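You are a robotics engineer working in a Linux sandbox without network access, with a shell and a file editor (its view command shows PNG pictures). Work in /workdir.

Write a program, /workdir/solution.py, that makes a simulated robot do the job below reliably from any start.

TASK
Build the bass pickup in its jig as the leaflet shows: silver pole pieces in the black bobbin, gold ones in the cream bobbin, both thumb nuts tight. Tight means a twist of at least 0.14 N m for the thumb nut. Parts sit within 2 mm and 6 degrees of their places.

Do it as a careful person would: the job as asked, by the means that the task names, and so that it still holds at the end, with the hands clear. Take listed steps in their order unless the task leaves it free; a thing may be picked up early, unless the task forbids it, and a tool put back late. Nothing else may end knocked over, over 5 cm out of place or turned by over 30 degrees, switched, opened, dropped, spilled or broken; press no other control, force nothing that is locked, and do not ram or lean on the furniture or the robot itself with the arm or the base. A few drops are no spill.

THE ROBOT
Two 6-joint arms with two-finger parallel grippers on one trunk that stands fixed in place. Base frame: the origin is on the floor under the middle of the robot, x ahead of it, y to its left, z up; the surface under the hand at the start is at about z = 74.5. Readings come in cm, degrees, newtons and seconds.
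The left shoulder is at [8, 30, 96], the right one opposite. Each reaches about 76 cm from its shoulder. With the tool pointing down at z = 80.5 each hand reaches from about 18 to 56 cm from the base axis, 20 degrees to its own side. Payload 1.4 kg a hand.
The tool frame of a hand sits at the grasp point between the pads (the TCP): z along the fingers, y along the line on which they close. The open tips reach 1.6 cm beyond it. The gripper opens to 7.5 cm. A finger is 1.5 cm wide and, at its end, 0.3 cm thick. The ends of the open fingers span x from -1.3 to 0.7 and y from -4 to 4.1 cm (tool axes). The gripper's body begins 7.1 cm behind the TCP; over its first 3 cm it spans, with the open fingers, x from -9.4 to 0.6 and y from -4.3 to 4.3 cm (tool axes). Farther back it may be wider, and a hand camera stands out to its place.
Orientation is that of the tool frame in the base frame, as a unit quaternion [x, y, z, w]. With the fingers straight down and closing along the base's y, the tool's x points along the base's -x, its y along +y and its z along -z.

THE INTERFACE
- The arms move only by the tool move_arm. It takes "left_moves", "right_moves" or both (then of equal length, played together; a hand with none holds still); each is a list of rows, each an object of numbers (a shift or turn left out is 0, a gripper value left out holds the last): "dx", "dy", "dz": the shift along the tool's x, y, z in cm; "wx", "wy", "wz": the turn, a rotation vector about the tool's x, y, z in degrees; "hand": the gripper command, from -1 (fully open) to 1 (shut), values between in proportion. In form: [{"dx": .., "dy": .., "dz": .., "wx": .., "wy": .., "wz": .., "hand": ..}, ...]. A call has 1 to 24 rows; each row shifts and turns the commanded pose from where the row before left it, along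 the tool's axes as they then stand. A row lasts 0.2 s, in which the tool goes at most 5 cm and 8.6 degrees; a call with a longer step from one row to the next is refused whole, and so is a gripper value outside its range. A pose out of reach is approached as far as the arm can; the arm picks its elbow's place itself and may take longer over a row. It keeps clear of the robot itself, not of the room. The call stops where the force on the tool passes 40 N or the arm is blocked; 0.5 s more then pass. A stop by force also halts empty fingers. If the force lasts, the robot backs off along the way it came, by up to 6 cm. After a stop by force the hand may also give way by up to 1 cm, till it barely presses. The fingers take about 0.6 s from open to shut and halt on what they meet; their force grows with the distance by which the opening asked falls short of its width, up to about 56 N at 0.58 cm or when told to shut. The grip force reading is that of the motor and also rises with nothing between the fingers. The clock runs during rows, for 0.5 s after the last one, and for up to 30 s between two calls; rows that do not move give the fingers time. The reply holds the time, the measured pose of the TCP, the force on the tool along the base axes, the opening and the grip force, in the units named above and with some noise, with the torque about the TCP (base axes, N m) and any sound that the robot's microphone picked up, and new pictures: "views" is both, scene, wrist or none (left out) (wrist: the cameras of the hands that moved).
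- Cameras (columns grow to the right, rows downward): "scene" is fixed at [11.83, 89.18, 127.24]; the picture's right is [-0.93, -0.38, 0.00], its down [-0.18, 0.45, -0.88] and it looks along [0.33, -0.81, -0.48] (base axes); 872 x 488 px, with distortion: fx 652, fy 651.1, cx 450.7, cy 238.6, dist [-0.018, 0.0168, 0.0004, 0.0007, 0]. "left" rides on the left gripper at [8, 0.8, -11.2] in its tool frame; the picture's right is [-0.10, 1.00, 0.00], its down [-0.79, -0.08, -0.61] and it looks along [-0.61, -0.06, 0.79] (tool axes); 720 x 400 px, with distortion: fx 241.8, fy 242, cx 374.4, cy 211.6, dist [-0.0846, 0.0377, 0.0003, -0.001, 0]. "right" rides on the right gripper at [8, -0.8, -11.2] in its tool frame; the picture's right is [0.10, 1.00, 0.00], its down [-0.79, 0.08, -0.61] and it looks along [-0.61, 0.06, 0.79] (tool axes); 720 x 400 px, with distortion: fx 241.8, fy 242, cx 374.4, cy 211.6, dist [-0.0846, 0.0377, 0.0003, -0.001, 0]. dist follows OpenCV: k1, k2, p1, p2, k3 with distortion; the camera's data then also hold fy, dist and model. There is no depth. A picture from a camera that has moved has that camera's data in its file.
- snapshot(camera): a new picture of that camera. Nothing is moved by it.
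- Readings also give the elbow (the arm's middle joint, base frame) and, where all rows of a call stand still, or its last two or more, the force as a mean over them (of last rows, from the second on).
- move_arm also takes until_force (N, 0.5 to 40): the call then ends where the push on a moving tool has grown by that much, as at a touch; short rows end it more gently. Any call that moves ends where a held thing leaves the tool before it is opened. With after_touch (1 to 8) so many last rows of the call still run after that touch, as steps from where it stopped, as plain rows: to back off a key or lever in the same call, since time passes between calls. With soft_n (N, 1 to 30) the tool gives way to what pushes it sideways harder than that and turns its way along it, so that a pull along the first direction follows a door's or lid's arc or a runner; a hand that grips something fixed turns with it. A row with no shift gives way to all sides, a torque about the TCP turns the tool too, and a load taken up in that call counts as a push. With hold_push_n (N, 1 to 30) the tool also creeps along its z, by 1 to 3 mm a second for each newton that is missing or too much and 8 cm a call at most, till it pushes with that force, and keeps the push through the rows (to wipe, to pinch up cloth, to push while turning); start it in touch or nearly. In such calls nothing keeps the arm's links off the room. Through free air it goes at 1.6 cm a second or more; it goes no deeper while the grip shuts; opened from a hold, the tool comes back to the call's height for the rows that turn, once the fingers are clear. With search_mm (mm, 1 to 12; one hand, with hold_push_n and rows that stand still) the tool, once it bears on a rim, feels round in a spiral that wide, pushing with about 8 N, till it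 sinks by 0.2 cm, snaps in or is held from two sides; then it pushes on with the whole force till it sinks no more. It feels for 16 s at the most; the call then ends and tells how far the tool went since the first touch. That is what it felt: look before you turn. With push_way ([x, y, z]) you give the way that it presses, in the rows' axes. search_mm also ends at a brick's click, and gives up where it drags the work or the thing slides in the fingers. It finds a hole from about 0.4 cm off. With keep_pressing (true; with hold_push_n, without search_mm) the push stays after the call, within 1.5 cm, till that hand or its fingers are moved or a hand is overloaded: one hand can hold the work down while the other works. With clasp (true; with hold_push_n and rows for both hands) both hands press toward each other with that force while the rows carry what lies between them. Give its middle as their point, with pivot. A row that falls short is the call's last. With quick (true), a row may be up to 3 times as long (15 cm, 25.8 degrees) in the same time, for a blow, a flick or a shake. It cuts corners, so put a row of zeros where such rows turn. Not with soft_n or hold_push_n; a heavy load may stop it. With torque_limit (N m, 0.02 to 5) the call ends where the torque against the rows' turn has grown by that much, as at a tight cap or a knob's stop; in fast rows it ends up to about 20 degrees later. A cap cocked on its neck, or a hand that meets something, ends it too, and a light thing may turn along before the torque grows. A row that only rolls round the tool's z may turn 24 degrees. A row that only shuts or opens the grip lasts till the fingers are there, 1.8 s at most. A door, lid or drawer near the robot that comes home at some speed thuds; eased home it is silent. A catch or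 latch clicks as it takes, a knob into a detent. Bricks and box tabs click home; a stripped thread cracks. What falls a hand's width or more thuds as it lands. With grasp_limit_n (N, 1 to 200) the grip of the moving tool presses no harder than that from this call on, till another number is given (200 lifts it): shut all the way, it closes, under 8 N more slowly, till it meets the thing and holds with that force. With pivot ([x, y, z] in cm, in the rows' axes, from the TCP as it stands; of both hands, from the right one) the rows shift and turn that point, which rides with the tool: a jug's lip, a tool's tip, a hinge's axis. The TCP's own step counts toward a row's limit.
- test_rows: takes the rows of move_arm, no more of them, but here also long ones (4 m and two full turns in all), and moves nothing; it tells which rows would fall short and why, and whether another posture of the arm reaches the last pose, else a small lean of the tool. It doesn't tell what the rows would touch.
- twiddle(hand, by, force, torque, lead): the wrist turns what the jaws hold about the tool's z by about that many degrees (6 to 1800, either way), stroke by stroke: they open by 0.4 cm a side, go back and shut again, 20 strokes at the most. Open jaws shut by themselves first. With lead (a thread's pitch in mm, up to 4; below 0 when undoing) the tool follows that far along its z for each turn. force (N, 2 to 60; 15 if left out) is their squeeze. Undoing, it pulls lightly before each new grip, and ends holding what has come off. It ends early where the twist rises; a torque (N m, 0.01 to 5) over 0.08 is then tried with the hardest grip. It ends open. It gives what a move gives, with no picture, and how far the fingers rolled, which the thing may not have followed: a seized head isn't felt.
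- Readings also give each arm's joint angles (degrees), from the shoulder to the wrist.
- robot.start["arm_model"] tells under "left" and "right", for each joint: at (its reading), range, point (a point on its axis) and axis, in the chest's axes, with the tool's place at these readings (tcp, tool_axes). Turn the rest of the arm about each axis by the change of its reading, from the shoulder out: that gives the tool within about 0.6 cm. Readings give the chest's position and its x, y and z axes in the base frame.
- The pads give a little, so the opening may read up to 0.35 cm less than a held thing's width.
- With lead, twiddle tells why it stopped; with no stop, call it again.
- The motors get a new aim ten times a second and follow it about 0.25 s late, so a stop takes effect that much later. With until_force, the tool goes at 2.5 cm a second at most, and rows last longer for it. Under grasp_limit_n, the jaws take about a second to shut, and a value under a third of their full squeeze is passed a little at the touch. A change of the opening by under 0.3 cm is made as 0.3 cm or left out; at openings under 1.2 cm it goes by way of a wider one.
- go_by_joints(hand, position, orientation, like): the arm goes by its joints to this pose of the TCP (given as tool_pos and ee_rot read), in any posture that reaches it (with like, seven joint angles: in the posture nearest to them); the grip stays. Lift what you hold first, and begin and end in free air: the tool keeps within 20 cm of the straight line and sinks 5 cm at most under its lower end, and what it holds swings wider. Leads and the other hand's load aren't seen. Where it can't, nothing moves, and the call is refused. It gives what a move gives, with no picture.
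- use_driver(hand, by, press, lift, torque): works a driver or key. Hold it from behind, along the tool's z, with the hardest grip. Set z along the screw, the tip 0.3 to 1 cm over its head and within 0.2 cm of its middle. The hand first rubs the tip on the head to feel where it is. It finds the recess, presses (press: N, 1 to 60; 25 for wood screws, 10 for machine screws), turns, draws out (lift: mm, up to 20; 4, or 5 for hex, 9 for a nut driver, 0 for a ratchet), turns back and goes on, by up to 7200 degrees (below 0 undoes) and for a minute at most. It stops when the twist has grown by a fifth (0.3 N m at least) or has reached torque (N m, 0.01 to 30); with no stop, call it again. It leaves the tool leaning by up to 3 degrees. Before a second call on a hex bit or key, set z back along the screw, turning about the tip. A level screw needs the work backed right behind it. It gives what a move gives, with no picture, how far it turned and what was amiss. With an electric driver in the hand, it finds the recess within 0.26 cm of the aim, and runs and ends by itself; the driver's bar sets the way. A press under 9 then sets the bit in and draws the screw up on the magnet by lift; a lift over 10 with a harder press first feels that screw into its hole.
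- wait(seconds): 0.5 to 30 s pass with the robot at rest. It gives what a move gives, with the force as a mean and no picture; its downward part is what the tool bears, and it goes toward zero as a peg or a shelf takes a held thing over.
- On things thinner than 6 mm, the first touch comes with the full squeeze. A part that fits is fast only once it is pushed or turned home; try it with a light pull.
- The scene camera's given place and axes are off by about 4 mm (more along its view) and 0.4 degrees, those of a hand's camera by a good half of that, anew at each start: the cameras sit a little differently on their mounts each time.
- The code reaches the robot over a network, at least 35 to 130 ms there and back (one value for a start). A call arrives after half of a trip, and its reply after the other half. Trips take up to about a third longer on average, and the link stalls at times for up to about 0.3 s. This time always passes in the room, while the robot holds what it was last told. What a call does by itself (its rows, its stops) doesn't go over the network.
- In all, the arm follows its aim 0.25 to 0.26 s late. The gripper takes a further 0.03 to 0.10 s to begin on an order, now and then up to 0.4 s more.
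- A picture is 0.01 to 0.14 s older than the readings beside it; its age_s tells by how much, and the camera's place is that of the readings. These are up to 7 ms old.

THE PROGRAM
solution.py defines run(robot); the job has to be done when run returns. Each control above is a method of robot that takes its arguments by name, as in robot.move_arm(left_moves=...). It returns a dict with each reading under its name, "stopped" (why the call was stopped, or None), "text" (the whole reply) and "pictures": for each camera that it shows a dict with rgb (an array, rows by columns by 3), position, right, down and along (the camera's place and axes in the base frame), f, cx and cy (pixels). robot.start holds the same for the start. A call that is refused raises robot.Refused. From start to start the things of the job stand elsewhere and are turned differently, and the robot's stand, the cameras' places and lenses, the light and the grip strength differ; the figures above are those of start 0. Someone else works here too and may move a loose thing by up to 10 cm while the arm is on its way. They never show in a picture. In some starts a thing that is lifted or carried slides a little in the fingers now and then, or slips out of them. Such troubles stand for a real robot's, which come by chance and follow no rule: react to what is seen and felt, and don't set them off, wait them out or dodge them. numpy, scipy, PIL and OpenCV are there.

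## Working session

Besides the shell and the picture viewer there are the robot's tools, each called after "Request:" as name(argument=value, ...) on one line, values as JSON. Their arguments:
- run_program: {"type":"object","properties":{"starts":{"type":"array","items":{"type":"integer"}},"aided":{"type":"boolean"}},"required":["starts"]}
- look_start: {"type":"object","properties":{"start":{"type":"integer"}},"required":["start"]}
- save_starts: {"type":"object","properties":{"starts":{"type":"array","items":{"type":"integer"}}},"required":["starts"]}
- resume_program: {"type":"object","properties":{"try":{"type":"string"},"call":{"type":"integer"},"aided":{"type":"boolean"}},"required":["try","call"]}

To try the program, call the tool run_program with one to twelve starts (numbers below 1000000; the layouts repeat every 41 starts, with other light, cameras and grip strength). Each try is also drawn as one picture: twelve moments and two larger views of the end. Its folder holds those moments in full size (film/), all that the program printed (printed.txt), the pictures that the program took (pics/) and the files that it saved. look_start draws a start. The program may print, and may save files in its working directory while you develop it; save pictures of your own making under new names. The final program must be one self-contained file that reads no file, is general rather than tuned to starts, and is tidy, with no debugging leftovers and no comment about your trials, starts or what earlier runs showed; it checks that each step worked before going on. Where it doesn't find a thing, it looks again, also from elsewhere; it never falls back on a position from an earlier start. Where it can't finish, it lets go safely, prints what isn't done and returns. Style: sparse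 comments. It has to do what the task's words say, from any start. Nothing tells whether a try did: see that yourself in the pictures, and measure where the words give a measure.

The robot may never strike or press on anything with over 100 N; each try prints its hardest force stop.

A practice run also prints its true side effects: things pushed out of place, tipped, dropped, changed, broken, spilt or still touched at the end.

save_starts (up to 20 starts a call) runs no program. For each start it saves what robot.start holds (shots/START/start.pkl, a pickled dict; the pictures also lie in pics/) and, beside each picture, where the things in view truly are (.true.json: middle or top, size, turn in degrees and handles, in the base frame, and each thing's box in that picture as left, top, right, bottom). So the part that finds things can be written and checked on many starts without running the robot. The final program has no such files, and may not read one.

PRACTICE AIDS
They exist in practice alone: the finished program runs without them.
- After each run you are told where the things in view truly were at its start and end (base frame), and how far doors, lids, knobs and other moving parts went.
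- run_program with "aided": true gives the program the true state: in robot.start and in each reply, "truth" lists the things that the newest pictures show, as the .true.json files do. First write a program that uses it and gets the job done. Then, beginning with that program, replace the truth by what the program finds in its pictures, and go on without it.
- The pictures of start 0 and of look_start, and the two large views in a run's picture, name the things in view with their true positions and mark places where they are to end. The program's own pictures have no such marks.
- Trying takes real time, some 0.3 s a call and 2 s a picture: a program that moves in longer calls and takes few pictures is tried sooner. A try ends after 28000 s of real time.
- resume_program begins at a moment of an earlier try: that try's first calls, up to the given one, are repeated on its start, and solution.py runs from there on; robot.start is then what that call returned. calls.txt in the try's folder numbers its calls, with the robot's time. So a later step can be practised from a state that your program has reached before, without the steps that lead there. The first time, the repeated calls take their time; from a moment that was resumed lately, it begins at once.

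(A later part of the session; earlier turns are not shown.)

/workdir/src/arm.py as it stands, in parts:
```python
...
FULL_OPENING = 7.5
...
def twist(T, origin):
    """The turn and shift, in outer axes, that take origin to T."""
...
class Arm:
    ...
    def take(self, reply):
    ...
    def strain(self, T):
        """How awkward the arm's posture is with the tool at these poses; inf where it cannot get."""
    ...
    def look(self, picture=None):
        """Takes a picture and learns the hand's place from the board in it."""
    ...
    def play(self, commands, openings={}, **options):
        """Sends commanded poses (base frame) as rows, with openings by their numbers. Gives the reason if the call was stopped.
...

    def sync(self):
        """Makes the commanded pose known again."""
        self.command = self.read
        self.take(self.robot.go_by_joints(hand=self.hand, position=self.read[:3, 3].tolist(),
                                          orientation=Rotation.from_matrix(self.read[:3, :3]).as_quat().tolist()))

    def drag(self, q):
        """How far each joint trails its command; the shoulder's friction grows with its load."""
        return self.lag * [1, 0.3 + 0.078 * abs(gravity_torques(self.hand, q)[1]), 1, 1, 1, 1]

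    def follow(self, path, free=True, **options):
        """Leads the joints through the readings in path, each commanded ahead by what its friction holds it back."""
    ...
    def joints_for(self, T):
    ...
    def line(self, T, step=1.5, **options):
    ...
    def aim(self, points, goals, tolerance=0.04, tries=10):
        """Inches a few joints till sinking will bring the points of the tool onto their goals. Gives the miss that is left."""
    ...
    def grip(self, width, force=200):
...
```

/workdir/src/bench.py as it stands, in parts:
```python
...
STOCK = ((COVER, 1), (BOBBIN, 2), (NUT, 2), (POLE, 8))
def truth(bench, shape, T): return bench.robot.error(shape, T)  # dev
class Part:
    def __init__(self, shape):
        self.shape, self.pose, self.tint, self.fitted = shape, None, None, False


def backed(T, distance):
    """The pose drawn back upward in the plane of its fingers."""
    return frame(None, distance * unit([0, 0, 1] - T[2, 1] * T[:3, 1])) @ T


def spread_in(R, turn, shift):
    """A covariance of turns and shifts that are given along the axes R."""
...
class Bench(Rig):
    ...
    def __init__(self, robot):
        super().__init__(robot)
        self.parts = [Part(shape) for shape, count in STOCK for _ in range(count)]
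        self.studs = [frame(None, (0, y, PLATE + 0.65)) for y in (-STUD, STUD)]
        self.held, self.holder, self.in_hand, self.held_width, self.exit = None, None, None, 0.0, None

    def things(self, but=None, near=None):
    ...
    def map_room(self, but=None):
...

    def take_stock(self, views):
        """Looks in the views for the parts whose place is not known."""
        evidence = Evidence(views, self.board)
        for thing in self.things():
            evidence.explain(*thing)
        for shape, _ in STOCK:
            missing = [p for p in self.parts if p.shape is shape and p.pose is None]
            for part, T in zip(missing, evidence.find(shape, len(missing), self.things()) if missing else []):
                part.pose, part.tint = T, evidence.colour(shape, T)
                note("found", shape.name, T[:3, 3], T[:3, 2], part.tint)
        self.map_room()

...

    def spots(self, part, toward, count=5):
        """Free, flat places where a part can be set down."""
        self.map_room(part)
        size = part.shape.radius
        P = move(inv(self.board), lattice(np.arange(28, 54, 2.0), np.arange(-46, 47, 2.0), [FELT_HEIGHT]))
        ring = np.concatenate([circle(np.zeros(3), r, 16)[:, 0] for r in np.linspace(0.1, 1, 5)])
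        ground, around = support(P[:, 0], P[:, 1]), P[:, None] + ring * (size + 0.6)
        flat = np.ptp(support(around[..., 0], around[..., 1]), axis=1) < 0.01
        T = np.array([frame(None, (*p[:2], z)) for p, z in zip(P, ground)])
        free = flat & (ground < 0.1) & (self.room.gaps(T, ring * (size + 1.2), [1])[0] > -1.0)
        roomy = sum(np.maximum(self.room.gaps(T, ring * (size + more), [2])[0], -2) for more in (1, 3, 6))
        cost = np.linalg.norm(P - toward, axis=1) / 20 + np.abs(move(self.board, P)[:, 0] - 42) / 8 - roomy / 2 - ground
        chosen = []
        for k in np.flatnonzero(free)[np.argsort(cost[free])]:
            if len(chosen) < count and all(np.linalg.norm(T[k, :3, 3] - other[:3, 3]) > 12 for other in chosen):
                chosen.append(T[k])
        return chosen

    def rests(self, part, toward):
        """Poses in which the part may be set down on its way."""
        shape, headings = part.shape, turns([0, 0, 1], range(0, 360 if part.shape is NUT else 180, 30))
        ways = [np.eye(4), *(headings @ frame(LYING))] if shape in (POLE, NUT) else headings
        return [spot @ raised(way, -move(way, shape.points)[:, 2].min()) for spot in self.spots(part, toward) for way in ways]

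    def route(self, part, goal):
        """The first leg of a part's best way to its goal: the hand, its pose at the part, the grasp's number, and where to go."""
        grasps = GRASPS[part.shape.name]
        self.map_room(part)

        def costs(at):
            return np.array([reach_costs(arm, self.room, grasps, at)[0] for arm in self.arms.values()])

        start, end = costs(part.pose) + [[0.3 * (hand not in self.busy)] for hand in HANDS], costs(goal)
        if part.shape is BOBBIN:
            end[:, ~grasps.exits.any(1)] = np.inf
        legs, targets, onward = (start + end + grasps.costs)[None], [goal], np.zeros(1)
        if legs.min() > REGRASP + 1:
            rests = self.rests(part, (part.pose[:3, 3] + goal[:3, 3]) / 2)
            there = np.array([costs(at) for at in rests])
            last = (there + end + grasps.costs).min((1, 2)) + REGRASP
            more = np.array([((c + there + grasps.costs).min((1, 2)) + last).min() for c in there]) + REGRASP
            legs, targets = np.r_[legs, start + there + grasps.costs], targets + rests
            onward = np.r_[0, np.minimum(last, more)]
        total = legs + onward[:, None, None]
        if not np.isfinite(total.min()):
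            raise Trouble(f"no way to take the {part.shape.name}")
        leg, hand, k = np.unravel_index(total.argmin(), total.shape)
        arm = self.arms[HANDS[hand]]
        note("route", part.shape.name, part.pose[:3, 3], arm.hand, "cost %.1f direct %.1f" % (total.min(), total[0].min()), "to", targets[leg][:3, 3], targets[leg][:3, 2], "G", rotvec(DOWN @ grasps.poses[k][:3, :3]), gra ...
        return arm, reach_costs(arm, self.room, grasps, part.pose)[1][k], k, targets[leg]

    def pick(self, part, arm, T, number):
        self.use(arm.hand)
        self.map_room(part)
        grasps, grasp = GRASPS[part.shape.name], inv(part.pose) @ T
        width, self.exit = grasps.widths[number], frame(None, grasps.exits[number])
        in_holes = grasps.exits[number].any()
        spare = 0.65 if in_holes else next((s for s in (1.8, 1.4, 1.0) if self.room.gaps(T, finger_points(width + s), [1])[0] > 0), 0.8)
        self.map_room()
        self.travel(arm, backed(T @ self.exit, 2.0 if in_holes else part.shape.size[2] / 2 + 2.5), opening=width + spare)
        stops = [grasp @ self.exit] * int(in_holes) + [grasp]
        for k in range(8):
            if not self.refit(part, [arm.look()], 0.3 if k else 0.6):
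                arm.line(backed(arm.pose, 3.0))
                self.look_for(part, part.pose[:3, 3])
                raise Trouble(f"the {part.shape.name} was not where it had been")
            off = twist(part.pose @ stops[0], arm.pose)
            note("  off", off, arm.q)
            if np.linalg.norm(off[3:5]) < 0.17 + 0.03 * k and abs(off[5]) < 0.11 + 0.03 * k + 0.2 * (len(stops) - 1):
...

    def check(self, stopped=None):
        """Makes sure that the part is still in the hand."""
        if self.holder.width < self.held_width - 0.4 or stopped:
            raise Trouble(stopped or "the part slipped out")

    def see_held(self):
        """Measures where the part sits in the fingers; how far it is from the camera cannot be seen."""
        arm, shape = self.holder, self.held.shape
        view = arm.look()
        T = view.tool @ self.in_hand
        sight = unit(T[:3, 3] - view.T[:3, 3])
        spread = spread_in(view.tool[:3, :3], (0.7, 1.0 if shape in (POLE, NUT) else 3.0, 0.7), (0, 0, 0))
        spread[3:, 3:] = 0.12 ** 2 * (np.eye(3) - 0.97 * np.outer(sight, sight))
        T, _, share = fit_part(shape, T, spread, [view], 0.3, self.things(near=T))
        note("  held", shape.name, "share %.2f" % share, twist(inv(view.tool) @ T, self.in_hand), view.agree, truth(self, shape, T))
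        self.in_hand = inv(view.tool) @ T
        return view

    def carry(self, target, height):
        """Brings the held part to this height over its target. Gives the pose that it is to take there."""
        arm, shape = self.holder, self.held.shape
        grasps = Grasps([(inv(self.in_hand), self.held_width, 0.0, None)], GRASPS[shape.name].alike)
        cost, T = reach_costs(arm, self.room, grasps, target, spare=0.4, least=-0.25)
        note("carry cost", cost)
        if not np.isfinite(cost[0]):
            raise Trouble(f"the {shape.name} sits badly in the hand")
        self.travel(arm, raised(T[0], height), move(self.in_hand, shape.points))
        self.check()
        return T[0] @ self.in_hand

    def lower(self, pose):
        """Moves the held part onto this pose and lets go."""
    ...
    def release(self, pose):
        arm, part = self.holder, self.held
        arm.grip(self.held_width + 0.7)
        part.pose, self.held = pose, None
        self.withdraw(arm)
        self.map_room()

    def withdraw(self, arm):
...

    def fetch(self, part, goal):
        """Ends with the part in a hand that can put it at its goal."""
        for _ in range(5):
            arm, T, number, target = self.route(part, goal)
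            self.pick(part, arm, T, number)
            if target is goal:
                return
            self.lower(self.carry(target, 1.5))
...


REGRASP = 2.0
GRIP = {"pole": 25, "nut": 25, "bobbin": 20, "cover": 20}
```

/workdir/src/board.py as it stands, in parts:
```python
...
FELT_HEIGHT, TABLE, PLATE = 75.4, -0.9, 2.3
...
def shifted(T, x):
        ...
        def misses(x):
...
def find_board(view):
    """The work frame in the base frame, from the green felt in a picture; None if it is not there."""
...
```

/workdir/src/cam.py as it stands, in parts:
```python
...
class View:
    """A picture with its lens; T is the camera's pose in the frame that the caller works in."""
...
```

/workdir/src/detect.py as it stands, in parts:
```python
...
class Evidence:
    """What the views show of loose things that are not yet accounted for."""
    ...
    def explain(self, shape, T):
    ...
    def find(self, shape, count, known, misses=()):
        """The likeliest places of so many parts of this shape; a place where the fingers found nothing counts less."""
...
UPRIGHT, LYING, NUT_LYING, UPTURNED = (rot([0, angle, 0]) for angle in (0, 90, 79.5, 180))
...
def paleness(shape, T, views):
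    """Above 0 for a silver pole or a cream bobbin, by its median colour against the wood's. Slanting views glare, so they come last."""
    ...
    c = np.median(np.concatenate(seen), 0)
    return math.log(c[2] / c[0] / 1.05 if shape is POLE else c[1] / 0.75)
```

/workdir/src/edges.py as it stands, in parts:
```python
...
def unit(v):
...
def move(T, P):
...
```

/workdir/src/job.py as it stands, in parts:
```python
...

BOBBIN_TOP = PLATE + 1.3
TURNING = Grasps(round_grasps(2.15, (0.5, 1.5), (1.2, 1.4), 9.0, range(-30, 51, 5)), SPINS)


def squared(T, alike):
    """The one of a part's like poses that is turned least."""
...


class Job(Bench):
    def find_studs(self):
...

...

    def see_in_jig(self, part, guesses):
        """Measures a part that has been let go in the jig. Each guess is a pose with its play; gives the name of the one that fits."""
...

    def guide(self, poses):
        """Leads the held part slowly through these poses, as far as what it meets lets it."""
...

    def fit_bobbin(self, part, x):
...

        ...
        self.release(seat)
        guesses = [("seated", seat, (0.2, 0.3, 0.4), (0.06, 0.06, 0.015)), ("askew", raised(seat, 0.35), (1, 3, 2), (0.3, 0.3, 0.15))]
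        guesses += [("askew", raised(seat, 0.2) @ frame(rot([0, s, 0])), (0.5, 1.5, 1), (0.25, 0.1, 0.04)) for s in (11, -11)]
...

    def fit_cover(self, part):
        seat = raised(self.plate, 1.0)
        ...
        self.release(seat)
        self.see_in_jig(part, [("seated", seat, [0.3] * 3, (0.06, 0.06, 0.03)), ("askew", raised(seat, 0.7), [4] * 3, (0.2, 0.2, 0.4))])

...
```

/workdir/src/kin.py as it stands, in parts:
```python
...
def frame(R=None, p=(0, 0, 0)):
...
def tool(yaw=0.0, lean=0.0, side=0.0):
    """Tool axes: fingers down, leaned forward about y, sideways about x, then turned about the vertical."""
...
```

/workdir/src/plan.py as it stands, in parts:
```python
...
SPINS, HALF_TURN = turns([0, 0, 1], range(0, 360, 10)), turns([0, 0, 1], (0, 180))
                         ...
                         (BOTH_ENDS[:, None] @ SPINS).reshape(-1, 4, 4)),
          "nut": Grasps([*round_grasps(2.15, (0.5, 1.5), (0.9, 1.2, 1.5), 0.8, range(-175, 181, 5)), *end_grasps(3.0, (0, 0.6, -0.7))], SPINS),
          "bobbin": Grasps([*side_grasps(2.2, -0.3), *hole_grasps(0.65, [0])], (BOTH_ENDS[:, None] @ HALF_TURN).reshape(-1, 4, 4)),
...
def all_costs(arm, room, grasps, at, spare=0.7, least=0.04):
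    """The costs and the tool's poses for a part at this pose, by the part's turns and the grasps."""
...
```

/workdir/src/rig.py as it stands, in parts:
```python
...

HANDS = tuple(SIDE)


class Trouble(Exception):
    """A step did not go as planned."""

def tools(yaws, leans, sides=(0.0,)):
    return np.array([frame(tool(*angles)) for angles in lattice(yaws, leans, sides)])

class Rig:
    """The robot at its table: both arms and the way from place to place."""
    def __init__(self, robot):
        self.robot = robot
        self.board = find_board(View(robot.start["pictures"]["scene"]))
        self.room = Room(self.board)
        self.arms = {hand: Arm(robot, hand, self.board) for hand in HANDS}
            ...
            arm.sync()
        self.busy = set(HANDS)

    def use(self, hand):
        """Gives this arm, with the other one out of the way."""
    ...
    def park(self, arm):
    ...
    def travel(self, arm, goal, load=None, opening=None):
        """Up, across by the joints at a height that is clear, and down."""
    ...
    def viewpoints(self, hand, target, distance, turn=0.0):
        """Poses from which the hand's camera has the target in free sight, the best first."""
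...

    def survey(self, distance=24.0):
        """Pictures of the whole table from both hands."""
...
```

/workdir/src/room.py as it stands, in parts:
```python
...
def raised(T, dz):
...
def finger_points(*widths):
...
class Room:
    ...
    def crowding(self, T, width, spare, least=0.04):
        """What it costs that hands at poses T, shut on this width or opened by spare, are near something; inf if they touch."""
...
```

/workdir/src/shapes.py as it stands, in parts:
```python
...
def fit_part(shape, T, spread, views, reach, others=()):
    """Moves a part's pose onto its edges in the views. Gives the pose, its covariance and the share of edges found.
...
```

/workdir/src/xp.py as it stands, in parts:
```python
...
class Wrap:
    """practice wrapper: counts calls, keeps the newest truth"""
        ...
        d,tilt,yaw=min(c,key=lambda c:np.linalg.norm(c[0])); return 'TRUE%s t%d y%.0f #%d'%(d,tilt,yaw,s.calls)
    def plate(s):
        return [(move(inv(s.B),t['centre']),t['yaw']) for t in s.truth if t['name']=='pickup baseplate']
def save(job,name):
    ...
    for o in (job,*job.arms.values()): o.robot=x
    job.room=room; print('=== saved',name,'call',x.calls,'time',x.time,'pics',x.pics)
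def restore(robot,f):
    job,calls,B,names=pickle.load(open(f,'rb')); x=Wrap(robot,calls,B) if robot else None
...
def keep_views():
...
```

```bash
cd /workdir; python3 - <<'E'
def sub(f,a,b,n=1):
    s=open(f).read(); assert a in s,(f,a); open(f,'w').write(s.replace(a,b,n))
def between(f,a,b,new):
    s=open(f).read(); i=s.index(a); j=s.index(b,i) if b else len(s); open(f,'w').write(s[:i]+new+s[j:])
sub('src/detect.py','c[2] / c[0] / 1.05','c[2] / c[0] / 0.9')

f='src/arm.py'
between(f,'    def sync(self):','    def drag','''    def sync(self):
        """Makes the commanded pose known again."""
        self.command = self.read
        try:
            self.take(self.robot.go_by_joints(hand=self.hand, position=self.read[:3, 3].tolist(),
                                              orientation=Rotation.from_matrix(self.read[:3, :3]).as_quat().tolist()))
        except self.robot.Refused as refusal:
            print("Refused:", refusal)

''')

f='src/rig.py'
between(f,'def tools(','class Rig','')
sub(f,'''        self.board = find_board(View(robot.start["pictures"]["scene"]))
''','''        self.board = find_board(View(robot.start["pictures"]["scene"]))
''')
between(f,'    def survey(self',None,'''    def view_from(self, arm, pose):
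        try:
            self.travel(arm, pose, opening=FULL_OPENING)
        except Trouble as trouble:
            print("On the way to a viewpoint:", trouble)
        return arm.look()

    def survey(self):
        """Pictures of the whole table from both hands, each time from other places."""
        xs, ys, distance, turn = SURVEYS[self.surveys % len(SURVEYS)]
        self.surveys += 1
        targets = [(x, y, 0) for k, y in enumerate(ys) for x in xs[::1 if k % 2 else -1]]
        options = {hand: [self.viewpoints(hand, target, distance, turn * SIDE[hand]) for target in targets] for hand in HANDS}
        costs = {hand: np.array([np.min(cost, initial=np.inf) for _, cost in options[hand]]) for hand in HANDS}
        views = []
        for hand in HANDS:
            arm = self.use(hand)
            for k in np.flatnonzero(costs[hand] < np.minimum(*costs.values()) + 1.5)[::int(SIDE[hand])]:
                views.append(self.view_from(arm, options[hand][k][0][0]))
        return views
''')
sub(f,'''HANDS = tuple(SIDE)
''','''HANDS = tuple(SIDE)
SURVEYS = [((-20, -7, 6), (-32, -16, 0, 16, 32), 24, 0), ((-26, -13, 0, 13), (-40, -24, -8, 8, 24, 40), 20, 25),
           ((-21, -10, 1, 12), (-44, -31, -18, -6, 6, 18, 31, 44), 17, -25)]
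''')
sub(f,'self.busy = set(HANDS)','self.busy, self.surveys = set(HANDS), 0')

f='src/plan.py'
sub(f,'(0.9, 1.2, 1.5), 0.8','(0.7, 0.95, 1.2, 1.5), 0.8')

f='src/bench.py'
between(f,'class Part:','def backed','''class Part:
    """A part's pose is None while it is lost, and sharp once it has been measured from near by."""

    def __init__(self, shape):
        self.shape, self.pose, self.paleness = shape, None, 0.0
        self.sharp, self.fitted, self.failures = False, False, 0


''')
sub(f,'''        self.held, self.holder, self.in_hand, self.held_width, self.exit = None, None, None, 0.0, None
''','''        self.held, self.holder, self.in_hand, self.held_width, self.exit = None, None, None, 0.0, np.eye(4)
        self.misses, self.chance = [], np.random.default_rng(0)
''')
between(f,'    def take_stock(','    def spots(','''    def take_stock(self, views, wanted=None):
        """Looks in the views for the wanted part, or for all that are lost."""
        evidence = Evidence(views, self.board)
        for thing in self.things():
            evidence.explain(*thing)
        for shape, _ in STOCK:
            lost = [p for p in self.parts if p.shape is shape and p.pose is None and wanted in (None, p)]
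            for part, T in zip(lost, evidence.find(shape, len(lost), self.things(), self.misses) if lost else []):
                part.pose, part.sharp = T, wanted is part or shape is POLE and abs(T[2, 2]) > 0.9
                part.paleness = paleness(shape, T, views) if shape in (POLE, BOBBIN) else 0.0
                note("found", shape.name, T[:3, 3], T[:3, 2], "%.2f" % part.paleness, truth(self, shape, T))
        self.map_room()

    def views_of(self, targets, distance, turns):
        """Pictures of the targets from these sides, by the hand that sees them better."""
        views = []
        for target, turn in zip(targets, turns):
            options = {hand: self.viewpoints(hand, target, distance, turn) for hand in HANDS}
            hand = min(HANDS, key=lambda h: np.min(options[h][1], initial=np.inf) + 1.5 * (h not in self.busy))
            if len(options[hand][0]):
                views.append(self.view_from(self.use(hand), options[hand][0][0]))
        return views

    def look_for(self, part):
        """Seeks a part at the place where it was last, and then farther round it."""
        place, views = np.r_[part.pose[:2, 3], 0.5], []
        for shifts, turns in (([(0, 0, 0)] * 2, (-35, 35)), ([(7, 7, 0), (7, -7, 0), (-7, -7, 0), (-7, 7, 0)], (0, 0, 0, 0))):
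            views += self.views_of(place + shifts, 20, np.add(turns, self.chance.normal() * 10 * min(part.failures, 2)))
            part.pose = None
            self.take_stock(views, part)
            if part.pose is not None:
                part.sharp = np.linalg.norm(part.pose[:2, 3] - place[:2]) < 6
                return
        raise Trouble(f"a {part.shape.name} is lost")

    def refit(self, part, views, reach=0.6):
        """Measures a part anew where it rests. Tells whether it is there."""
        spread = spread_in(np.eye(3), (0.5, 0.5, 4), (reach / 2, reach / 2, 0.02))
        others = self.things(part, part.pose)
        T, _, share = max((fit_part(part.shape, part.pose, spread, views, r, others) for r in (0.1, reach)), key=lambda fit: fit[2])
        note("  refit", part.shape.name, "share %.2f" % share, twist(T, part.pose), [v.agree for v in views], truth(self, part.shape, T))
        if share > 0.22:
            part.pose = T
        return share > (0.22 if reach < 0.5 else 0.3)

''')
sub(f,'''        ways = [np.eye(4), *(headings @ frame(LYING))] if shape in (POLE, NUT) else headings
''','''        ways = [np.eye(4), *(headings @ frame(NUT_LYING if shape is NUT else LYING))] if shape in (POLE, NUT) else headings
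''')
sub(f,'''        if part.shape is BOBBIN:
            end''','''        start += self.chance.random(start.shape) * min(part.failures, 3)
        if part.shape is BOBBIN:
            end''')
between(f,'        stops = [grasp @ self.exit]','    def check(','''        stops, views = [grasp @ self.exit] * int(in_holes) + [grasp], []
        for k in range(8):
            views.append(arm.look())
            if not self.refit(part, views[-1:], 0.3 if k else 0.6) and not part.sharp > 1:
                self.give_up(part, arm, "is not where it was")
            off = twist(part.pose @ stops[0], arm.pose)
            note("  off", off, arm.q)
            if np.linalg.norm(off[3:5]) < 0.17 + 0.03 * k and abs(off[5]) < 0.11 + 0.03 * k + 0.2 * (len(stops) - 1):
                stops.pop(0)
                if not stops:
                    break
            if arm.line(part.pose @ stops[0], 1.0):
                self.give_up(part, arm, "cannot be reached")
        if part.shape in (POLE, BOBBIN):
            before, part.paleness = part.paleness, (part.paleness + 2 * paleness(part.shape, part.pose, views)) / 3
            note("  paleness %.2f -> %.2f" % (before, part.paleness))
            if before * part.paleness < 0:
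                self.withdraw(arm)
                raise Trouble(f"the {part.shape.name} is of the other colour")
        arm.grip(0, GRIP[part.shape.name])
        note("  closed", arm.width, width)
        if not width - 0.45 < arm.width < width + 0.3:
            self.misses.append(part.pose[:3, 3])
            arm.grip(width + spare)
            self.give_up(part, arm, "was missed by the fingers")
        view = arm.look()
        centred = frame(None, -view.tool[:3, 1] * move(inv(view.tool), part.pose[:3, 3])[1] * (part.shape in (POLE, NUT)))
        part.pose = centred @ part.pose
        self.refit(part, [view], 0.3)
        self.held, self.holder, self.in_hand, self.held_width = part, arm, inv(view.tool) @ part.pose, arm.width
        note("  in hand", self.in_hand[:3, 3], self.in_hand[:3, 2])
        self.map_room()
        self.check(arm.line(backed(arm.pose, 2.5), 1.0))

    def give_up(self, part, arm, why):
        part.sharp = False
        self.withdraw(arm)
        raise Trouble(f"the {part.shape.name} {why}")

''')
sub(f,' and not part.sharp > 1','')
between(f,'    def see_held(','    def carry(','''    def see_held(self):
        """Measures where the part sits in the fingers; how far it is from the camera cannot be seen."""
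        arm, shape = self.holder, self.held.shape
        view = arm.look()
        T = view.tool @ self.in_hand
        sight, others = unit(T[:3, 3] - view.T[:3, 3]), self.things(near=T)
        spread = spread_in(view.tool[:3, :3], (0.7, 1.0 if shape in (POLE, NUT) else 3.0, 0.7), (0, 0, 0))
        spread[3:, 3:] = 0.12 ** 2 * (np.eye(3) - 0.97 * np.outer(sight, sight))
        fits = [fit_part(shape, T, spread, [view], 0.3, others)]
        slides = [backed(T, -slide) for slide in (0.3, 0.6)]
        fits += [fit_part(shape, slid, spread, [view], 0.18, others) for slid in slides]
        k = np.argmax([fit[2] - 0.06 * (n > 0) for n, fit in enumerate(fits)])
        T, _, share = fits[k]
        note("  held", shape.name, "shares", np.array([f[2] for f in fits]), twist(inv(view.tool) @ T, self.in_hand), view.agree, truth(self, shape, T))
        self.in_hand = inv(view.tool) @ T

''')
sub(f,'''        part.pose, self.held = pose, None
''','''        part.pose, part.sharp, self.held = pose, False, None
''')
between(f,'    def fetch(','REGRASP =','''    def set_down(self):
        """Frees the hand: a part that is still held is put on a free spot just as it sits in the fingers."""
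        arm, part = self.holder, self.held
        arm.grip(0, GRIP[part.shape.name])
        if arm.width > self.held_width - 0.4:
            arm.line(raised(arm.pose, 2.0))
            load = move(self.in_hand, part.shape.points)
            now = frame((arm.pose @ self.in_hand)[:3, :3]) @ inv(self.in_hand)
            low = min(move(now, load)[:, 2].min(), move(now, finger_points(arm.width))[:, 2].min() - 0.1)
            poses = np.array([raised(spot, -low) @ turn @ now for spot in self.spots(part, arm.pose[:3, 3]) for turn in SPINS])
            goal = poses[np.argmin(arm.strain(poses) + arm.strain(raised(poses, 3.0)) + self.room.crowding(raised(poses, 0.3), arm.width, 0.7))]
            self.travel(arm, raised(goal, 1.5), load)
            arm.look()
            arm.line(goal, 0.5, free=False)
        self.release(arm.pose @ self.in_hand)

    def fetch(self, part, goal):
        """Ends with the part in a hand that can put it at its goal."""
        pale = part.paleness > 0
        for _ in range(5):
            for _ in range(2):
                if not part.sharp:
                    self.look_for(part)
            if pale != (part.paleness > 0):
                raise Trouble(f"the {part.shape.name} is of the other colour")
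            arm, T, number, target = self.route(part, goal)
            self.pick(part, arm, T, number)
            if target is goal:
                return
            self.lower(self.carry(target, 1.5))
        raise Trouble(f"the {part.shape.name} cannot be taken the right way")


''')

f='src/job.py'
between(f,'BOBBIN_TOP =','TURNING','')
between(f,'def squared','class Job','')
between(f,'    def see_in_jig(','    def guide(','''    def see_in_jig(self, part, seat, guesses):
        """Measures a part that has been let go in the jig, starting from guesses (pose, play of turns, play of shifts)."""
        views = self.views_of([seat[:3, 3]] * 2, 16, (-40, 40))
        others = self.things(part, seat)
        fits = [fit_part(part.shape, T, spread_in(np.eye(3), turn, shift), views, 2 * max(shift), others) for T, turn, shift in guesses]
        T, _, share = fits[np.argmax([fit[2] - 0.04 * (k > 0) for k, fit in enumerate(fits)])]
        note("  in jig", twist(T, seat), np.array([f[2] for f in fits]), truth(self, part.shape, T))
        if share < 0.25:
            raise Trouble(f"the {part.shape.name} is not where it was put")
        part.pose, part.sharp = T, True
        self.map_room()
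        if T[2, 3] > seat[2, 3] + SEATED[part.shape.name]:
            raise Trouble(f"the {part.shape.name} is not down in its place")

''')
between(f,'        guesses = [("seated", seat, (0.2','    def fit_cover(','''        guesses = [(seat, (0.2, 0.3, 0.4), (0.06, 0.06, 0.015)), (raised(seat, 0.35), (1, 3, 2), (0.3, 0.3, 0.15))]
        guesses += [(raised(seat, 0.2) @ frame(rot([0, s, 0])), (0.5, 1.5, 1), (0.25, 0.1, 0.04)) for s in (11, -11)]
        guesses += [(raised(seat, 0.17) @ frame(rot([s, 0, 0])), (0.2, 0.3, 0.4), (0.06, 0.2, 0.015)) for s in (2.3, -2.3)]
        self.see_in_jig(part, seat, guesses)

    def rest_on_rim(self, view, pose):
        """Corrects the part's place in the hand, given that it stands on the rim at the height of pose."""
        shape, T = self.held.shape, view.tool @ self.in_hand
        sight, others = T[:3, 3] - view.T[:3, 3], self.things(near=T)
        starts = [frame(None, way * (pose[2, 3] - T[2, 3]) / way[2]) @ T for way in (sight, np.array([0, 0, 1.0]))]
        fits = [fit_part(shape, start, spread_in(np.eye(3), [0.7] * 3, (0.15, 0.15, 0.03)), [view], 0.28, others) for start in starts]
        on_rim = max(fits, key=lambda fit: fit[2])[0]
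        note("  on rim", np.array([f[2] for f in fits]), twist(on_rim, T), truth(self, shape, on_rim))
        self.in_hand = inv(view.tool) @ on_rim

    def engage(self, pose, mouths, depth):
        """Lowers the held part from this pose, at which it just meets its mates at the mouths, till it is on or in them."""
        arm, shape, rim = self.holder, self.held.shape, mouths[0][2]

        def tips():
            return move(self.in_hand @ inv(pose), mouths)

        def sink(by):
            arm.sink(tips().mean(0), rim - by)
            self.check()
            return rim - move(arm.pose, tips().mean(0))[2]

        self.see_held()
        self.check(arm.line(raised(pose, 0.55) @ inv(self.in_hand), 0.7))
        if shape is not COVER:
            # The camera cannot tell how far the part stands out of the fingers; a touch beside the mouth does.
            self.see_held()
            arm.aim(tips(), np.add(mouths, (0, 0.42, 0)), 0.1)
            reached = sink(0.6)
            if reached > 0.4:
                reached = sink(1.1)
            note("  touch %.2f" % reached)
            self.rest_on_rim(arm.look(), pose)
            sink(-0.5)
        for _ in range(10):
            self.see_held()
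            left = arm.aim(tips(), mouths)
            first = sink(0.5)
            if (first > 0.12 or shape is NUT) and sink(depth + 0.15) < depth - 0.15:
                note("  wiggle", rim - move(arm.pose, tips().mean(0))[2])
                self.guide([frame(None, (x, y, -depth - 0.1)) @ pose for x, y in ((0.15, 0), (0, 0.15), (-0.15, 0), (0, -0.15), (0, 0))])
            view = arm.look()
            T = view.tool @ self.in_hand
            spread = spread_in(np.eye(3), [0.7] * 3, (0.04, 0.04, 0.3))
            inside, _, share = fit_part(shape, frame(T[:3, :3], (*pose[:2, 3], T[2, 3])), spread, [view], 0.4, self.things(near=T))
            felt, seen = pose[2, 3] - T[2, 3], pose[2, 3] - inside[2, 3]
            note("  peck left %.2f d1 %.2f felt %.2f seen %.2f share %.2f" % (left, first, felt, seen, share), "T", twist(T, pose), truth(self, shape, pose), arm.q)
            if felt > 0.3 and seen > 0.3:
                self.in_hand = inv(view.tool) @ inside
                return
            self.rest_on_rim(view, pose)
            sink(-0.5)
        raise Trouble(f"the {shape.name} will not go on")

    def fit_pole(self, part, x, y):
        bobbin = next(p for p in self.parts if p.shape is BOBBIN and (p.paleness > 0) == (x > 0))
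        mouth = move(bobbin.pose, (0, y, 0.65))
        goal = frame(None, mouth + (0, 0, 0.3))
        self.fetch(part, goal)
        pose = raised(self.carry(goal, 2.3), 0.8)
        self.engage(pose, [mouth], 0.7)
        seat = raised(pose, -1.3)
        self.release(seat)
        self.see_in_jig(part, seat, [(seat, [0.5] * 3, (0.04, 0.04, 0.03)), (raised(seat, 0.6), [2] * 3, (0.05, 0.05, 0.3))])

''')
between(f,'        self.see_in_jig(part, [("seated", seat, [0.3]',None,'''        self.see_in_jig(part, seat, [(seat, [0.3] * 3, (0.06, 0.06, 0.03)), (raised(seat, 0.7), [4] * 3, (0.2, 0.2, 0.4))])

    def fit_nut(self, part, number):
        stud = self.studs[number]
        if np.linalg.norm(part.pose[:2, 3] - stud[:2, 3]) > 0.3 or part.pose[2, 3] > NUT_HOME + 0.7 or not part.sharp:
            goal = raised(stud, 1.55)
            self.fetch(part, goal)
            pose = raised(self.carry(goal, 2.0), 0.6)
            self.engage(pose, [stud[:3, 3] + (0, 0, 0.65)], 0.6)
            self.release(raised(pose, -0.6))
            self.see_in_jig(part, part.pose, [(part.pose, [1.0] * 3, (0.06, 0.06, 0.15))])
        self.tighten(part)

    def strokes(self, part):
        """For each hand that can turn the nut, the tool's poses along its best stroke; the better hand comes first."""
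        self.map_room(part)
        found = []
        for arm in self.arms.values():
            cost, T = all_costs(arm, self.room, TURNING, frame(None, (*part.pose[:2, 3], NUT_HOME)), 0.9)
            best = (-np.inf,)
            for steps in range(2, 13):
                runs = np.array([np.roll(cost, -k, 0) for k in range(steps + 1)])
                worth = math.log(steps) - 0.25 * runs.max(0) - 0.25 * runs.mean(0) - 0.3 * TURNING.costs
                first, k = np.unravel_index(worth.argmax(), worth.shape)
                if worth[first, k] > best[0]:
                    best = (worth[first, k], arm, [T[(first + n) % len(SPINS), k] for n in range(steps, -1, -1)])
            found += [best] * (len(best) > 1)
        self.map_room()
        return [way[1:] for way in sorted(found, key=lambda way: -way[0])]

    def turn(self, arm, stroke, height, force):
        """One stroke at the nut. Gives the angle and the twist that was felt at its end."""
        start = raised(stroke[0], height)
        for _ in range(2):
            if np.linalg.norm(twist(start, arm.pose)[3:]) > 0.17:
                arm.line(start)
        start = arm.pose
        arm.grip(0, force)
        if not 1.8 < arm.width < 2.4:
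            arm.grip(3.1)
            self.withdraw(arm)
            raise Trouble("the fingers missed the nut")
        stopped = arm.follow([arm.joints_for(raised(T, height - 0.2)) for T in resampled(stroke, 7.5)[1:]], free=False)
        angle, felt = -twist(arm.pose, start)[2], arm.reply[arm.hand + "_wrist_torque"][2]
        note("  stroke %.0f" % angle, force, arm.reply[arm.hand + "_wrist_torque"], arm.reply[arm.hand + "_ft_force"], arm.width, arm.reply[arm.hand + "_grip_force"],
             twist(start, raised(stroke[0], height))[3:], twist(arm.pose, raised(stroke[-1], height))[2:], self.robot.nut(start))
        arm.grip(3.1)
        if stopped:
            self.withdraw(arm)
            raise Trouble(stopped)
        return angle, felt

    def tighten(self, part):
        """Runs the nut down, then grips harder till the twist is well above what is asked."""
        for arm, stroke in self.strokes(part):
            self.use(arm.hand)
            self.exit = np.eye(4)
            self.travel(arm, raised(stroke[0], 3.0), opening=3.1)
            arm.look()
            force, twists = 33, []
            for count in range(200):
                height = max(0.4 - PITCH * self.turned / 360, 0)
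                arm.follow([arm.joints_for(raised(T, height + 0.1)) for T in resampled(stroke, 7.5)[-2:0:-1]] * (count > 0)
                           + [arm.joints_for(raised(stroke[0], height + 0.1 + h)) for h in (2, 1)] * (count == 0) + [arm.joints_for(raised(stroke[0], height))])
                if count % 5 == 0 or count == 1:
                    self.refit(part, [arm.look()], 0.3)
                angle, felt = self.turn(arm, stroke if self.turned < RUN_DOWN else stroke, height, force)
                self.turned += angle
                part.pose[2, 3] = NUT_HOME + height
                if self.turned > RUN_DOWN:
                    twists.append(felt)
                    if len(twists) > 1 and np.mean(twists[-2:]) > FIRM or len(twists) > 7:
                        break
                    force += 6 * (felt < FIRM)
            self.withdraw(arm)
            home = frame(None, (*part.pose[:2, 3], NUT_HOME))
            self.see_in_jig(part, home, [(home, [0.5] * 3, (0.06, 0.06, 0.15))])
            if np.mean(twists[-2:]) > FIRM:
                self.turned = 0.0
                return
        raise Trouble("the nut does not feel tight")

    def choose(self, shape, shade):
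        """The next part of this shape to try: pale for a shade of 1, dark for -1, any for 0."""
        loose = [p for p in self.parts if p.shape is shape and not p.fitted]
        for _ in range(3):
            known = [p for p in loose if p.pose is not None]
            doubt = -0.3 if len(known) == len(loose) else 0.0
            right = [p for p in known if p.paleness * shade >= 0] or [p for p in known if p.paleness * shade > doubt]
            if right:
                return min(right, key=lambda p: (p.pose[2, 3] < PLATE, p.failures, -p.paleness * shade))
            if len(known) == len(loose):
                max(known, key=lambda p: p.paleness * shade).pose = None
            self.take_stock(self.survey())
        raise Trouble(f"no {shape.name} is to be found")

    def attempt(self, shape, shade, fit, *place):
        for _ in range(ATTEMPTS):
            part = None
            try:
                if self.held:
                    self.set_down()
                part = self.choose(shape, shade)
                fit(part, *place)
                part.fitted = True
                return True
            except Trouble as trouble:
                print("Trying again:", trouble)
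                if part:
                    part.failures += 1
        return False

    def steps_left(self):
        steps = [("cream bobbin", BOBBIN, 1, self.fit_bobbin, ROW), ("black bobbin", BOBBIN, -1, self.fit_bobbin, -ROW)]
        for name, shade, x in (("gold", -1, ROW), ("silver", 1, -ROW)):
            steps += [(f"{name} pole {k + 1}", POLE, shade, self.fit_pole, x, y) for k, y in enumerate(HOLE_ROW)]
        steps += [("cover", COVER, 0, self.fit_cover)] + [(f"thumb nut {k + 1}", NUT, 0, self.fit_nut, k) for k in (0, 1)]
        return steps[sum(p.fitted for p in self.parts):]
''')
sub(f,'class Job(Bench):','''def resampled(poses, step):
    """Poses along a turn, about step degrees apart."""
    gap = np.linalg.norm(twist(poses[1], poses[0])[:3])
    shares = np.linspace(0, len(poses) - 1, 1 + math.ceil(gap * (len(poses) - 1) / step))[:-1]
    return [shifted(poses[int(s)], s % 1 * twist(poses[int(s) + 1], poses[int(s)])) for s in shares] + [poses[-1]]


class Job(Bench):
    turned = 0.0
''')
sub(f,'TURNING = ','''NUT_HOME, PITCH, RUN_DOWN, FIRM, ATTEMPTS = 4.1, 0.07, 6.5 * 360, 0.22, 8
SEATED = {"bobbin": 0.1, "pole": 0.2, "cover": 0.18, "nut": 0.2}
TURNING = ''')
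sub(f,'stroke if self.turned < RUN_DOWN else stroke','stroke')

f='src/xp.py'
sub(f,'    def plate(s):','''    def nut(s,T):
        c=[(move(inv(s.B),t['centre']),t['yaw']) for t in s.truth if t['name']=='thumb nut'] if s.B is not None else []
        return min(c,key=lambda c:np.linalg.norm(c[0]-T[:3,3])) if c else None
    def plate(s):
        if s.B is None: return''')
sub(f,'''def restore(''','''def play(j,stop=99):
    try:
        for name,*step in j.steps_left()[:stop]:
            print('>>>',name)
            ok=j.attempt(*step); n=sum(p.fitted for p in j.parts)
            print('<<<',name,ok,'call',j.robot.calls,'t %.0f'%j.robot.time,'cpu %.0f'%time.process_time(),time.strftime('%H:%M'))
            if not ok: break
            save(j,'s%02d'%n)
        else:
            if stop==99:
                for a in j.arms.values(): j.park(a)
    except Exception: traceback.print_exc(file=sys.stdout)
    sys.stdout=j.robot.out; print('fitted',sum(p.fitted for p in j.parts),'failures',sum(p.failures for p in j.parts),'calls',j.robot.calls)
def begin(robot):
    keep_views(); j=Job(Wrap(robot)); j.take_stock(j.survey()); j.find_studs(); save(j,'s00'); return j
def restore(''')
sub(f,"job.room=room; print('=== saved',name,'call',x.calls,'time',x.time,'pics',x.pics)","job.room=room")
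E
cat > solution.py <<'E'
import sys
sys.path.insert(0,'/workdir/src')
from xp import *
def run(robot):
    play(begin(robot))
E
python3 -c "
import sys; sys.path.insert(0,'src'); from xp import *"; pip list 2>/dev/null | grep -i -E "flake|lint"
```

```text
(no output)
```

Request:
run_program(starts=[0,8,2,1], aided=true)

```text
start 0: the program ran to its end; ended at 1357 s after 880 calls; force stops 0; side effects: none; picture: runs/053_start0/film.png
truly, at the start (base frame, cm): wound bobbin middle [38.6, 30.0, 76.0], turned 79.0 degrees; pole piece middle [47.1, 21.5, 76.5], turned -180.0 degrees; pole piece middle [35.7, -21.8, 75.6], turned 71.0 degrees; pole piece middle [48.8, 47.9, 75.6], turned 6.0 degrees; pole piece middle [37.8, 20.1, 76.5], turned 158.0 degrees; wound bobbin middle [57.3, 14.7, 76.0], turned 99.0 degrees; pole piece middle [28.6, -11.8, 75.6], turned -88.0 degrees; pole piece middle [30.2, 2.8, 75.6], turned -21.0 degrees; pole piece middle [42.8, 3.8, 76.5], turned 109.0 degrees; pole piece middle [29.2, 14.9, 75.6], turned -11.0 degrees; bass pickup cover middle [60.7, -8.7, 76.4], turned -115.0 degrees; thumb nut middle [48.6, -15.4, 76.4], turned -23.0 degrees; thumb nut middle [46.4, -0.1, 76.5], turned 63.0 degrees; pickup baseplate middle [49.5, 10.0, 78.2], turned -90.0 degrees; pickup kit board middle [49.5, 10.0, 76.1], turned -90.0 degrees; yellow band t-shirt middle [51.2, 60.8, 78.0], its own corners (two of the hem, then the upper outer ends) [[55.4, 63.4, 74.6], [51.5, 59.7, 74.6], [39.9, 63.5, 74.6], [48.2, 64.4, 74.6]], the middle of its top edge [48.1, 62.9, 80.3], 16% lying open
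truly, at the end (base frame, cm): wound bobbin middle [48.3, 9.9, 78.3], turned 89.0 degrees; pole piece middle [48.4, 12.8, 78.8], turned 159.0 degrees; pole piece middle [48.3, 7.1, 78.8], turned -4.0 degrees; pole piece middle [48.3, 9.0, 78.8], turned -147.0 degrees; pole piece middle [48.3, 10.9, 78.8], turned 10.0 degrees; wound bobbin middle [50.7, 9.9, 78.3], turned 89.0 degrees; pole piece middle [50.7, 10.9, 78.8], turned -46.0 degrees; pole piece middle [50.7, 9.0, 78.8], turned 21.0 degrees; pole piece middle [50.7, 7.1, 78.8], turned 100.0 degrees; pole piece middle [50.7, 12.8, 78.8], turned 123.0 degrees; bass pickup cover middle [49.5, 10.0, 78.7], turned -91.0 degrees; thumb nut middle [49.4, 3.8, 79.5], turned -74.0 degrees; thumb nut middle [49.6, 16.0, 79.5], turned 119.0 degrees; yellow band t-shirt middle [51.2, 60.8, 78.0], its own corners (two of the hem, then the upper outer ends) [[55.4, 63.4, 74.6], [51.5, 59.7, 74.6], [39.9, 63.5, 74.6], [48.2, 64.4, 74.6]], the middle of its top edge [48.0, 62.9, 80.4], 16% lying open
truly, parts that move: piano eighth octave c key slides from 0 (shut) to 10 (open) mm: -0 at the start, -0 to -0 on the way, -0 at the end; piano seventh octave g key slides from 0 (shut) to 10 (open) mm: -0 at the start, -0 to -0 on the way, -0 at the end
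fitted 13 failures 1 calls 880

start 8: the program ran to its end; ended at 1320 s after 860 calls; force stops 0; side effects: none; picture: runs/053_start8/film.png
truly, at the start (base frame, cm): wound bobbin middle [36.6, 36.3, 76.0], turned 155.0 degrees; pole piece middle [46.3, 25.4, 76.5], turned 81.0 degrees; pole piece middle [39.2, 7.7, 76.5], turned -17.0 degrees; pole piece middle [38.5, 28.6, 76.5], turned 32.0 degrees; pole piece middle [40.1, 41.4, 76.5], turned 112.0 degrees; wound bobbin middle [58.5, 16.9, 76.0], turned 75.0 degrees; pole piece middle [33.8, -3.8, 75.0], turned 92.0 degrees; pole piece middle [37.0, -5.8, 76.5], turned -1.0 degrees; pole piece middle [39.7, -4.0, 76.5], turned 123.0 degrees; pole piece middle [41.6, 26.0, 76.5], turned -90.0 degrees; bass pickup cover middle [53.5, -5.6, 76.4], turned 66.0 degrees; thumb nut middle [40.1, 17.1, 76.4], turned -177.0 degrees; thumb nut middle [48.8, -16.1, 76.0], turned -89.0 degrees; pickup baseplate middle [49.5, 15.0, 78.2], turned -90.0 degrees; pickup kit board middle [49.5, 15.0, 76.1], turned -90.0 degrees; piano eighth octave c key middle [62.6, -47.5, 72.7], slid to -0.0 (shut 0.0, open 1.0)
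truly, at the end (base frame, cm): wound bobbin middle [48.3, 15.0, 78.3], turned 89.0 degrees; pole piece middle [48.3, 17.8, 78.8], turned 67.0 degrees; pole piece middle [48.3, 14.1, 78.8], turned 134.0 degrees; pole piece middle [48.3, 12.2, 78.8], turned -99.0 degrees; pole piece middle [48.3, 16.0, 78.8], turned -6.0 degrees; wound bobbin middle [50.7, 15.0, 78.3], turned 89.0 degrees; pole piece middle [50.7, 17.8, 78.8], turned 122.0 degrees; pole piece middle [50.6, 14.0, 78.8], turned -76.0 degrees; pole piece middle [50.7, 15.9, 78.8], turned 11.0 degrees; pole piece middle [50.6, 12.1, 78.8], turned 33.0 degrees; bass pickup cover middle [49.5, 15.0, 78.7], turned 90.0 degrees; thumb nut middle [49.6, 21.1, 79.5], turned 94.0 degrees; thumb nut middle [49.4, 8.9, 79.5], turned 69.0 degrees; yellow band t-shirt middle [51.2, 65.8, 78.0], its own corners (two of the hem, then the upper outer ends) [[55.4, 68.4, 74.6], [51.5, 64.7, 74.6], [39.9, 68.5, 74.6], [48.2, 69.4, 74.6]], the middle of its top edge [48.1, 67.9, 80.3], 16% lying open; pickup baseplate middle [49.5, 15.0, 78.2], turned -91.0 degrees
truly, parts that move: piano eighth octave c key slides from 0 (shut) to 10 (open) mm: -0 at the start, -0 to -0 on the way, -0 at the end; piano seventh octave b key slides from 0 (shut) to 10 (open) mm: -0 at the start, -0 to -0 on the way, -0 at the end; piano seventh octave a sharp key slides from 0 (shut) to 10 (open) mm: -0 at the start, -0 to -0 on the way, -0 at the end
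fitted 13 failures 4 calls 859

start 2: the program ran to its end; ended at 1021 s after 752 calls; force stops 0; side effects: none; picture: runs/053_start2/film.png
truly, at the start (base frame, cm): wound bobbin middle [55.7, 19.0, 76.0], turned -97.0 degrees; pole piece middle [35.0, 9.7, 75.6], turned 120.0 degrees; pole piece middle [49.4, -6.3, 76.5], turned 97.0 degrees; pole piece middle [43.4, 19.8, 76.5], turned 109.0 degrees; pole piece middle [53.1, 34.0, 75.6], turned -61.0 degrees; wound bobbin middle [63.6, 9.0, 76.0], turned -177.0 degrees; pole piece middle [47.8, -32.2, 75.0], turned 179.0 degrees; pole piece middle [41.2, -20.0, 76.5], turned -74.0 degrees; pole piece middle [42.8, -17.6, 76.5], turned -13.0 degrees; pole piece middle [44.3, 28.5, 76.5], turned -124.0 degrees; bass pickup cover middle [64.4, -14.8, 76.4], turned 75.0 degrees; thumb nut middle [45.2, 0.9, 76.5], turned -107.0 degrees; thumb nut middle [54.4, -30.3, 76.5], turned -131.0 degrees; pickup baseplate middle [54.5, 0.0, 78.2], turned -90.0 degrees; pickup kit board middle [54.5, 0.0, 76.1], turned -90.0 degrees
truly, at the end (base frame, cm): wound bobbin middle [55.7, 19.0, 76.0], turned -97.0 degrees; pole piece middle [35.0, 9.7, 75.6], turned 120.0 degrees; pole piece middle [49.4, -6.3, 76.5], turned 97.0 degrees; pole piece middle [43.4, 19.8, 76.5], turned 109.0 degrees; pole piece middle [53.1, 34.0, 75.6], turned -61.0 degrees; wound bobbin middle [55.4, 0.1, 78.7], turned -90.0 degrees; pole piece middle [47.8, -32.2, 75.0], turned 179.0 degrees; pole piece middle [41.2, -20.0, 76.5], turned -74.0 degrees; pole piece middle [42.8, -17.6, 76.5], turned -13.0 degrees; pole piece middle [44.3, 28.5, 76.5], turned -124.0 degrees; bass pickup cover middle [64.4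, -14.8, 76.4], turned 75.0 degrees; thumb nut middle [46.7, -4.7, 76.4], turned -165.0 degrees; thumb nut middle [54.5, -30.5, 76.5], turned -42.0 degrees; pickup baseplate middle [54.5, -0.1, 78.2], turned -90.0 degrees; pickup leaflet middle [82.7, -9.0, 87.8], turned -91.0 degrees; pickup kit board middle [54.5, 0.0, 76.1], turned -90.0 degrees
truly, parts that move: piano eighth octave c key slides from 0 (shut) to 10 (open) mm: -0 at the start, -0 to -0 on the way, -0 at the end; piano seventh octave b key slides from 0 (shut) to 10 (open) mm: -0 at the start, -0 to -0 on the way, -0 at the end; piano seventh octave a key slides from 0 (shut) to 10 (open) mm: -0 at the start, -0 to -0 on the way, -0 at the end
fitted 0 failures 5 calls 752

start 1: the program ran to its end; ended at 126 s after 79 calls; force stops 0; side effects: none; picture: runs/053_start1/film.png
truly, at the start (base frame, cm): wound bobbin middle [59.9, -2.1, 75.6], turned 50.0 degrees; pole piece middle [59.0, -28.6, 76.5], turned -74.0 degrees; pole piece middle [32.2, -31.1, 75.0], turned -140.0 degrees; pole piece middle [69.9, -6.4, 75.6], turned 68.0 degrees; pole piece middle [59.5, -11.2, 76.5], turned -99.0 degrees; wound bobbin middle [57.5, -40.0, 76.0], turned 93.0 degrees; pole piece middle [36.5, -33.4, 76.5], turned -150.0 degrees; pole piece middle [18.1, -32.4, 75.6], turned 107.0 degrees; pole piece middle [24.9, -31.0, 75.6], turned 69.0 degrees; pole piece middle [47.4, -25.6, 76.5], turned -22.0 degrees; bass pickup cover middle [46.5, -55.6, 76.4], turned 27.0 degrees; thumb nut middle [37.3, -46.5, 76.9], turned -135.0 degrees; thumb nut middle [40.9, -24.7, 76.5], turned 84.0 degrees; pickup baseplate middle [49.1, -35.0, 78.2], turned -135.0 degrees; pickup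 kit board middle [49.1, -35.0, 76.1], turned -135.0 degrees; pickup leaflet middle [69.3, -55.1, 87.8], turned -135.0 degrees
truly, at the end (base frame, cm): wound bobbin middle [59.9, -2.1, 75.6], turned 50.0 degrees; pole piece middle [59.0, -28.6, 76.5], turned -74.0 degrees; pole piece middle [32.2, -31.1, 75.0], turned -140.0 degrees; pole piece middle [69.9, -6.4, 75.6], turned 68.0 degrees; pole piece middle [59.5, -11.2, 76.5], turned -99.0 degrees; wound bobbin middle [49.9, -35.8, 78.3], turned 45.0 degrees; pole piece middle [36.5, -33.4, 76.5], turned -150.0 degrees; pole piece middle [18.1, -32.4, 75.6], turned 107.0 degrees; pole piece middle [24.9, -31.0, 75.6], turned 69.0 degrees; pole piece middle [47.4, -25.6, 76.5], turned -22.0 degrees; bass pickup cover middle [46.5, -55.6, 76.4], turned 27.0 degrees; thumb nut middle [37.3, -46.5, 76.9], turned -135.0 degrees; thumb nut middle [40.7, -24.6, 76.5], turned 174.0 degrees; yellow band t-shirt middle [86.3, -0.3, 78.0], its own corners (two of the hem, then the upper outer ends) [[91.1, -1.3, 74.6], [85.7, -1.2, 74.6], [80.2, 9.7, 74.6], [86.7, 4.4, 74.6]], the middle of its top edge [85.5, 3.5, 80.3], 16% lying open; pickup baseplate middle [49.1, -35.0, 78.2], turned -135.0 degrees; pickup kit board middle [49.1, -35.0, 76.1], turned -135.0 degrees
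truly, parts that move: piano eighth octave c key slides from 0 (shut) to 10 (open) mm: -0 at the start, -0 to -0 on the way, -0 at the end; piano seventh octave a key slides from 0 (shut) to 10 (open) mm: -0 at the start, -0 to -0 on the way, -0 at the end; piano seventh octave b key slides from 0 (shut) to 10 (open) mm: -0 at the start, -0 to -0 on the way, -0 at the end
fitted 1 failures 8 calls 79
```

```bash
cd /workdir; cat > lg <<'E'
#!/bin/bash
# lg run[_startN] [pattern] [width]
for d in $(ls -d /workdir/runs/$1 /workdir/runs/$1_start* 2>/dev/null); do echo "== ${d##*/}"
if [ -n "$2" ]; then grep -v "    aim" $d/log.txt | grep -E "$2" | cut -c1-${3:-200}; else grep -v "    aim" $d/log.txt | cut -c1-200; fi; done
E
./lg 053 "Trying|!!|Error|Refused|way to|<<< (thumb nut 2|.*False)" 170
```

```text
== 053_start0
Trying again: the bobbin is not down in its place
<<< thumb nut 2 True call 878 t 1353 cpu 102 12:11
== 053_start1
Trying again: no way to take the bobbin
Trying again: no way to take the bobbin
Trying again: no way to take the bobbin
Trying again: no way to take the bobbin
Trying again: no way to take the bobbin
Trying again: no way to take the bobbin
Trying again: no way to take the bobbin
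Trying again: no way to take the bobbin
<<< black bobbin False call 79 t 126 cpu 44 11:32
== 053_start2
!! stopped stopped in row 4 (right hand): the held thing left the tool; the commanded pose is now the measured one 94
Trying again: stopped in row 4 (right hand): the held thing left the tool; the commanded pose is now the measured one
Trying again: the bobbin is not down in its place
Trying again: the bobbin is not down in its place
Trying again: the bobbin was missed by the fingers
Trying again: a bobbin is lost
On the way to a viewpoint: the arm fell short
Trying again: no bobbin is to be found
Trying again: no bobbin is to be found
Trying again: no bobbin is to be found
<<< cream bobbin False call 752 t 1021 cpu 239 11:50
== 053_start8
Trying again: the pole cannot be reached
Refused: it found no way there; nothing moved
Trying again: the pole cannot be reached
Trying again: the pole was missed by the fingers
Trying again: the pole cannot be reached
<<< thumb nut 2 True call 857 t 1315 cpu 126 12:09
```

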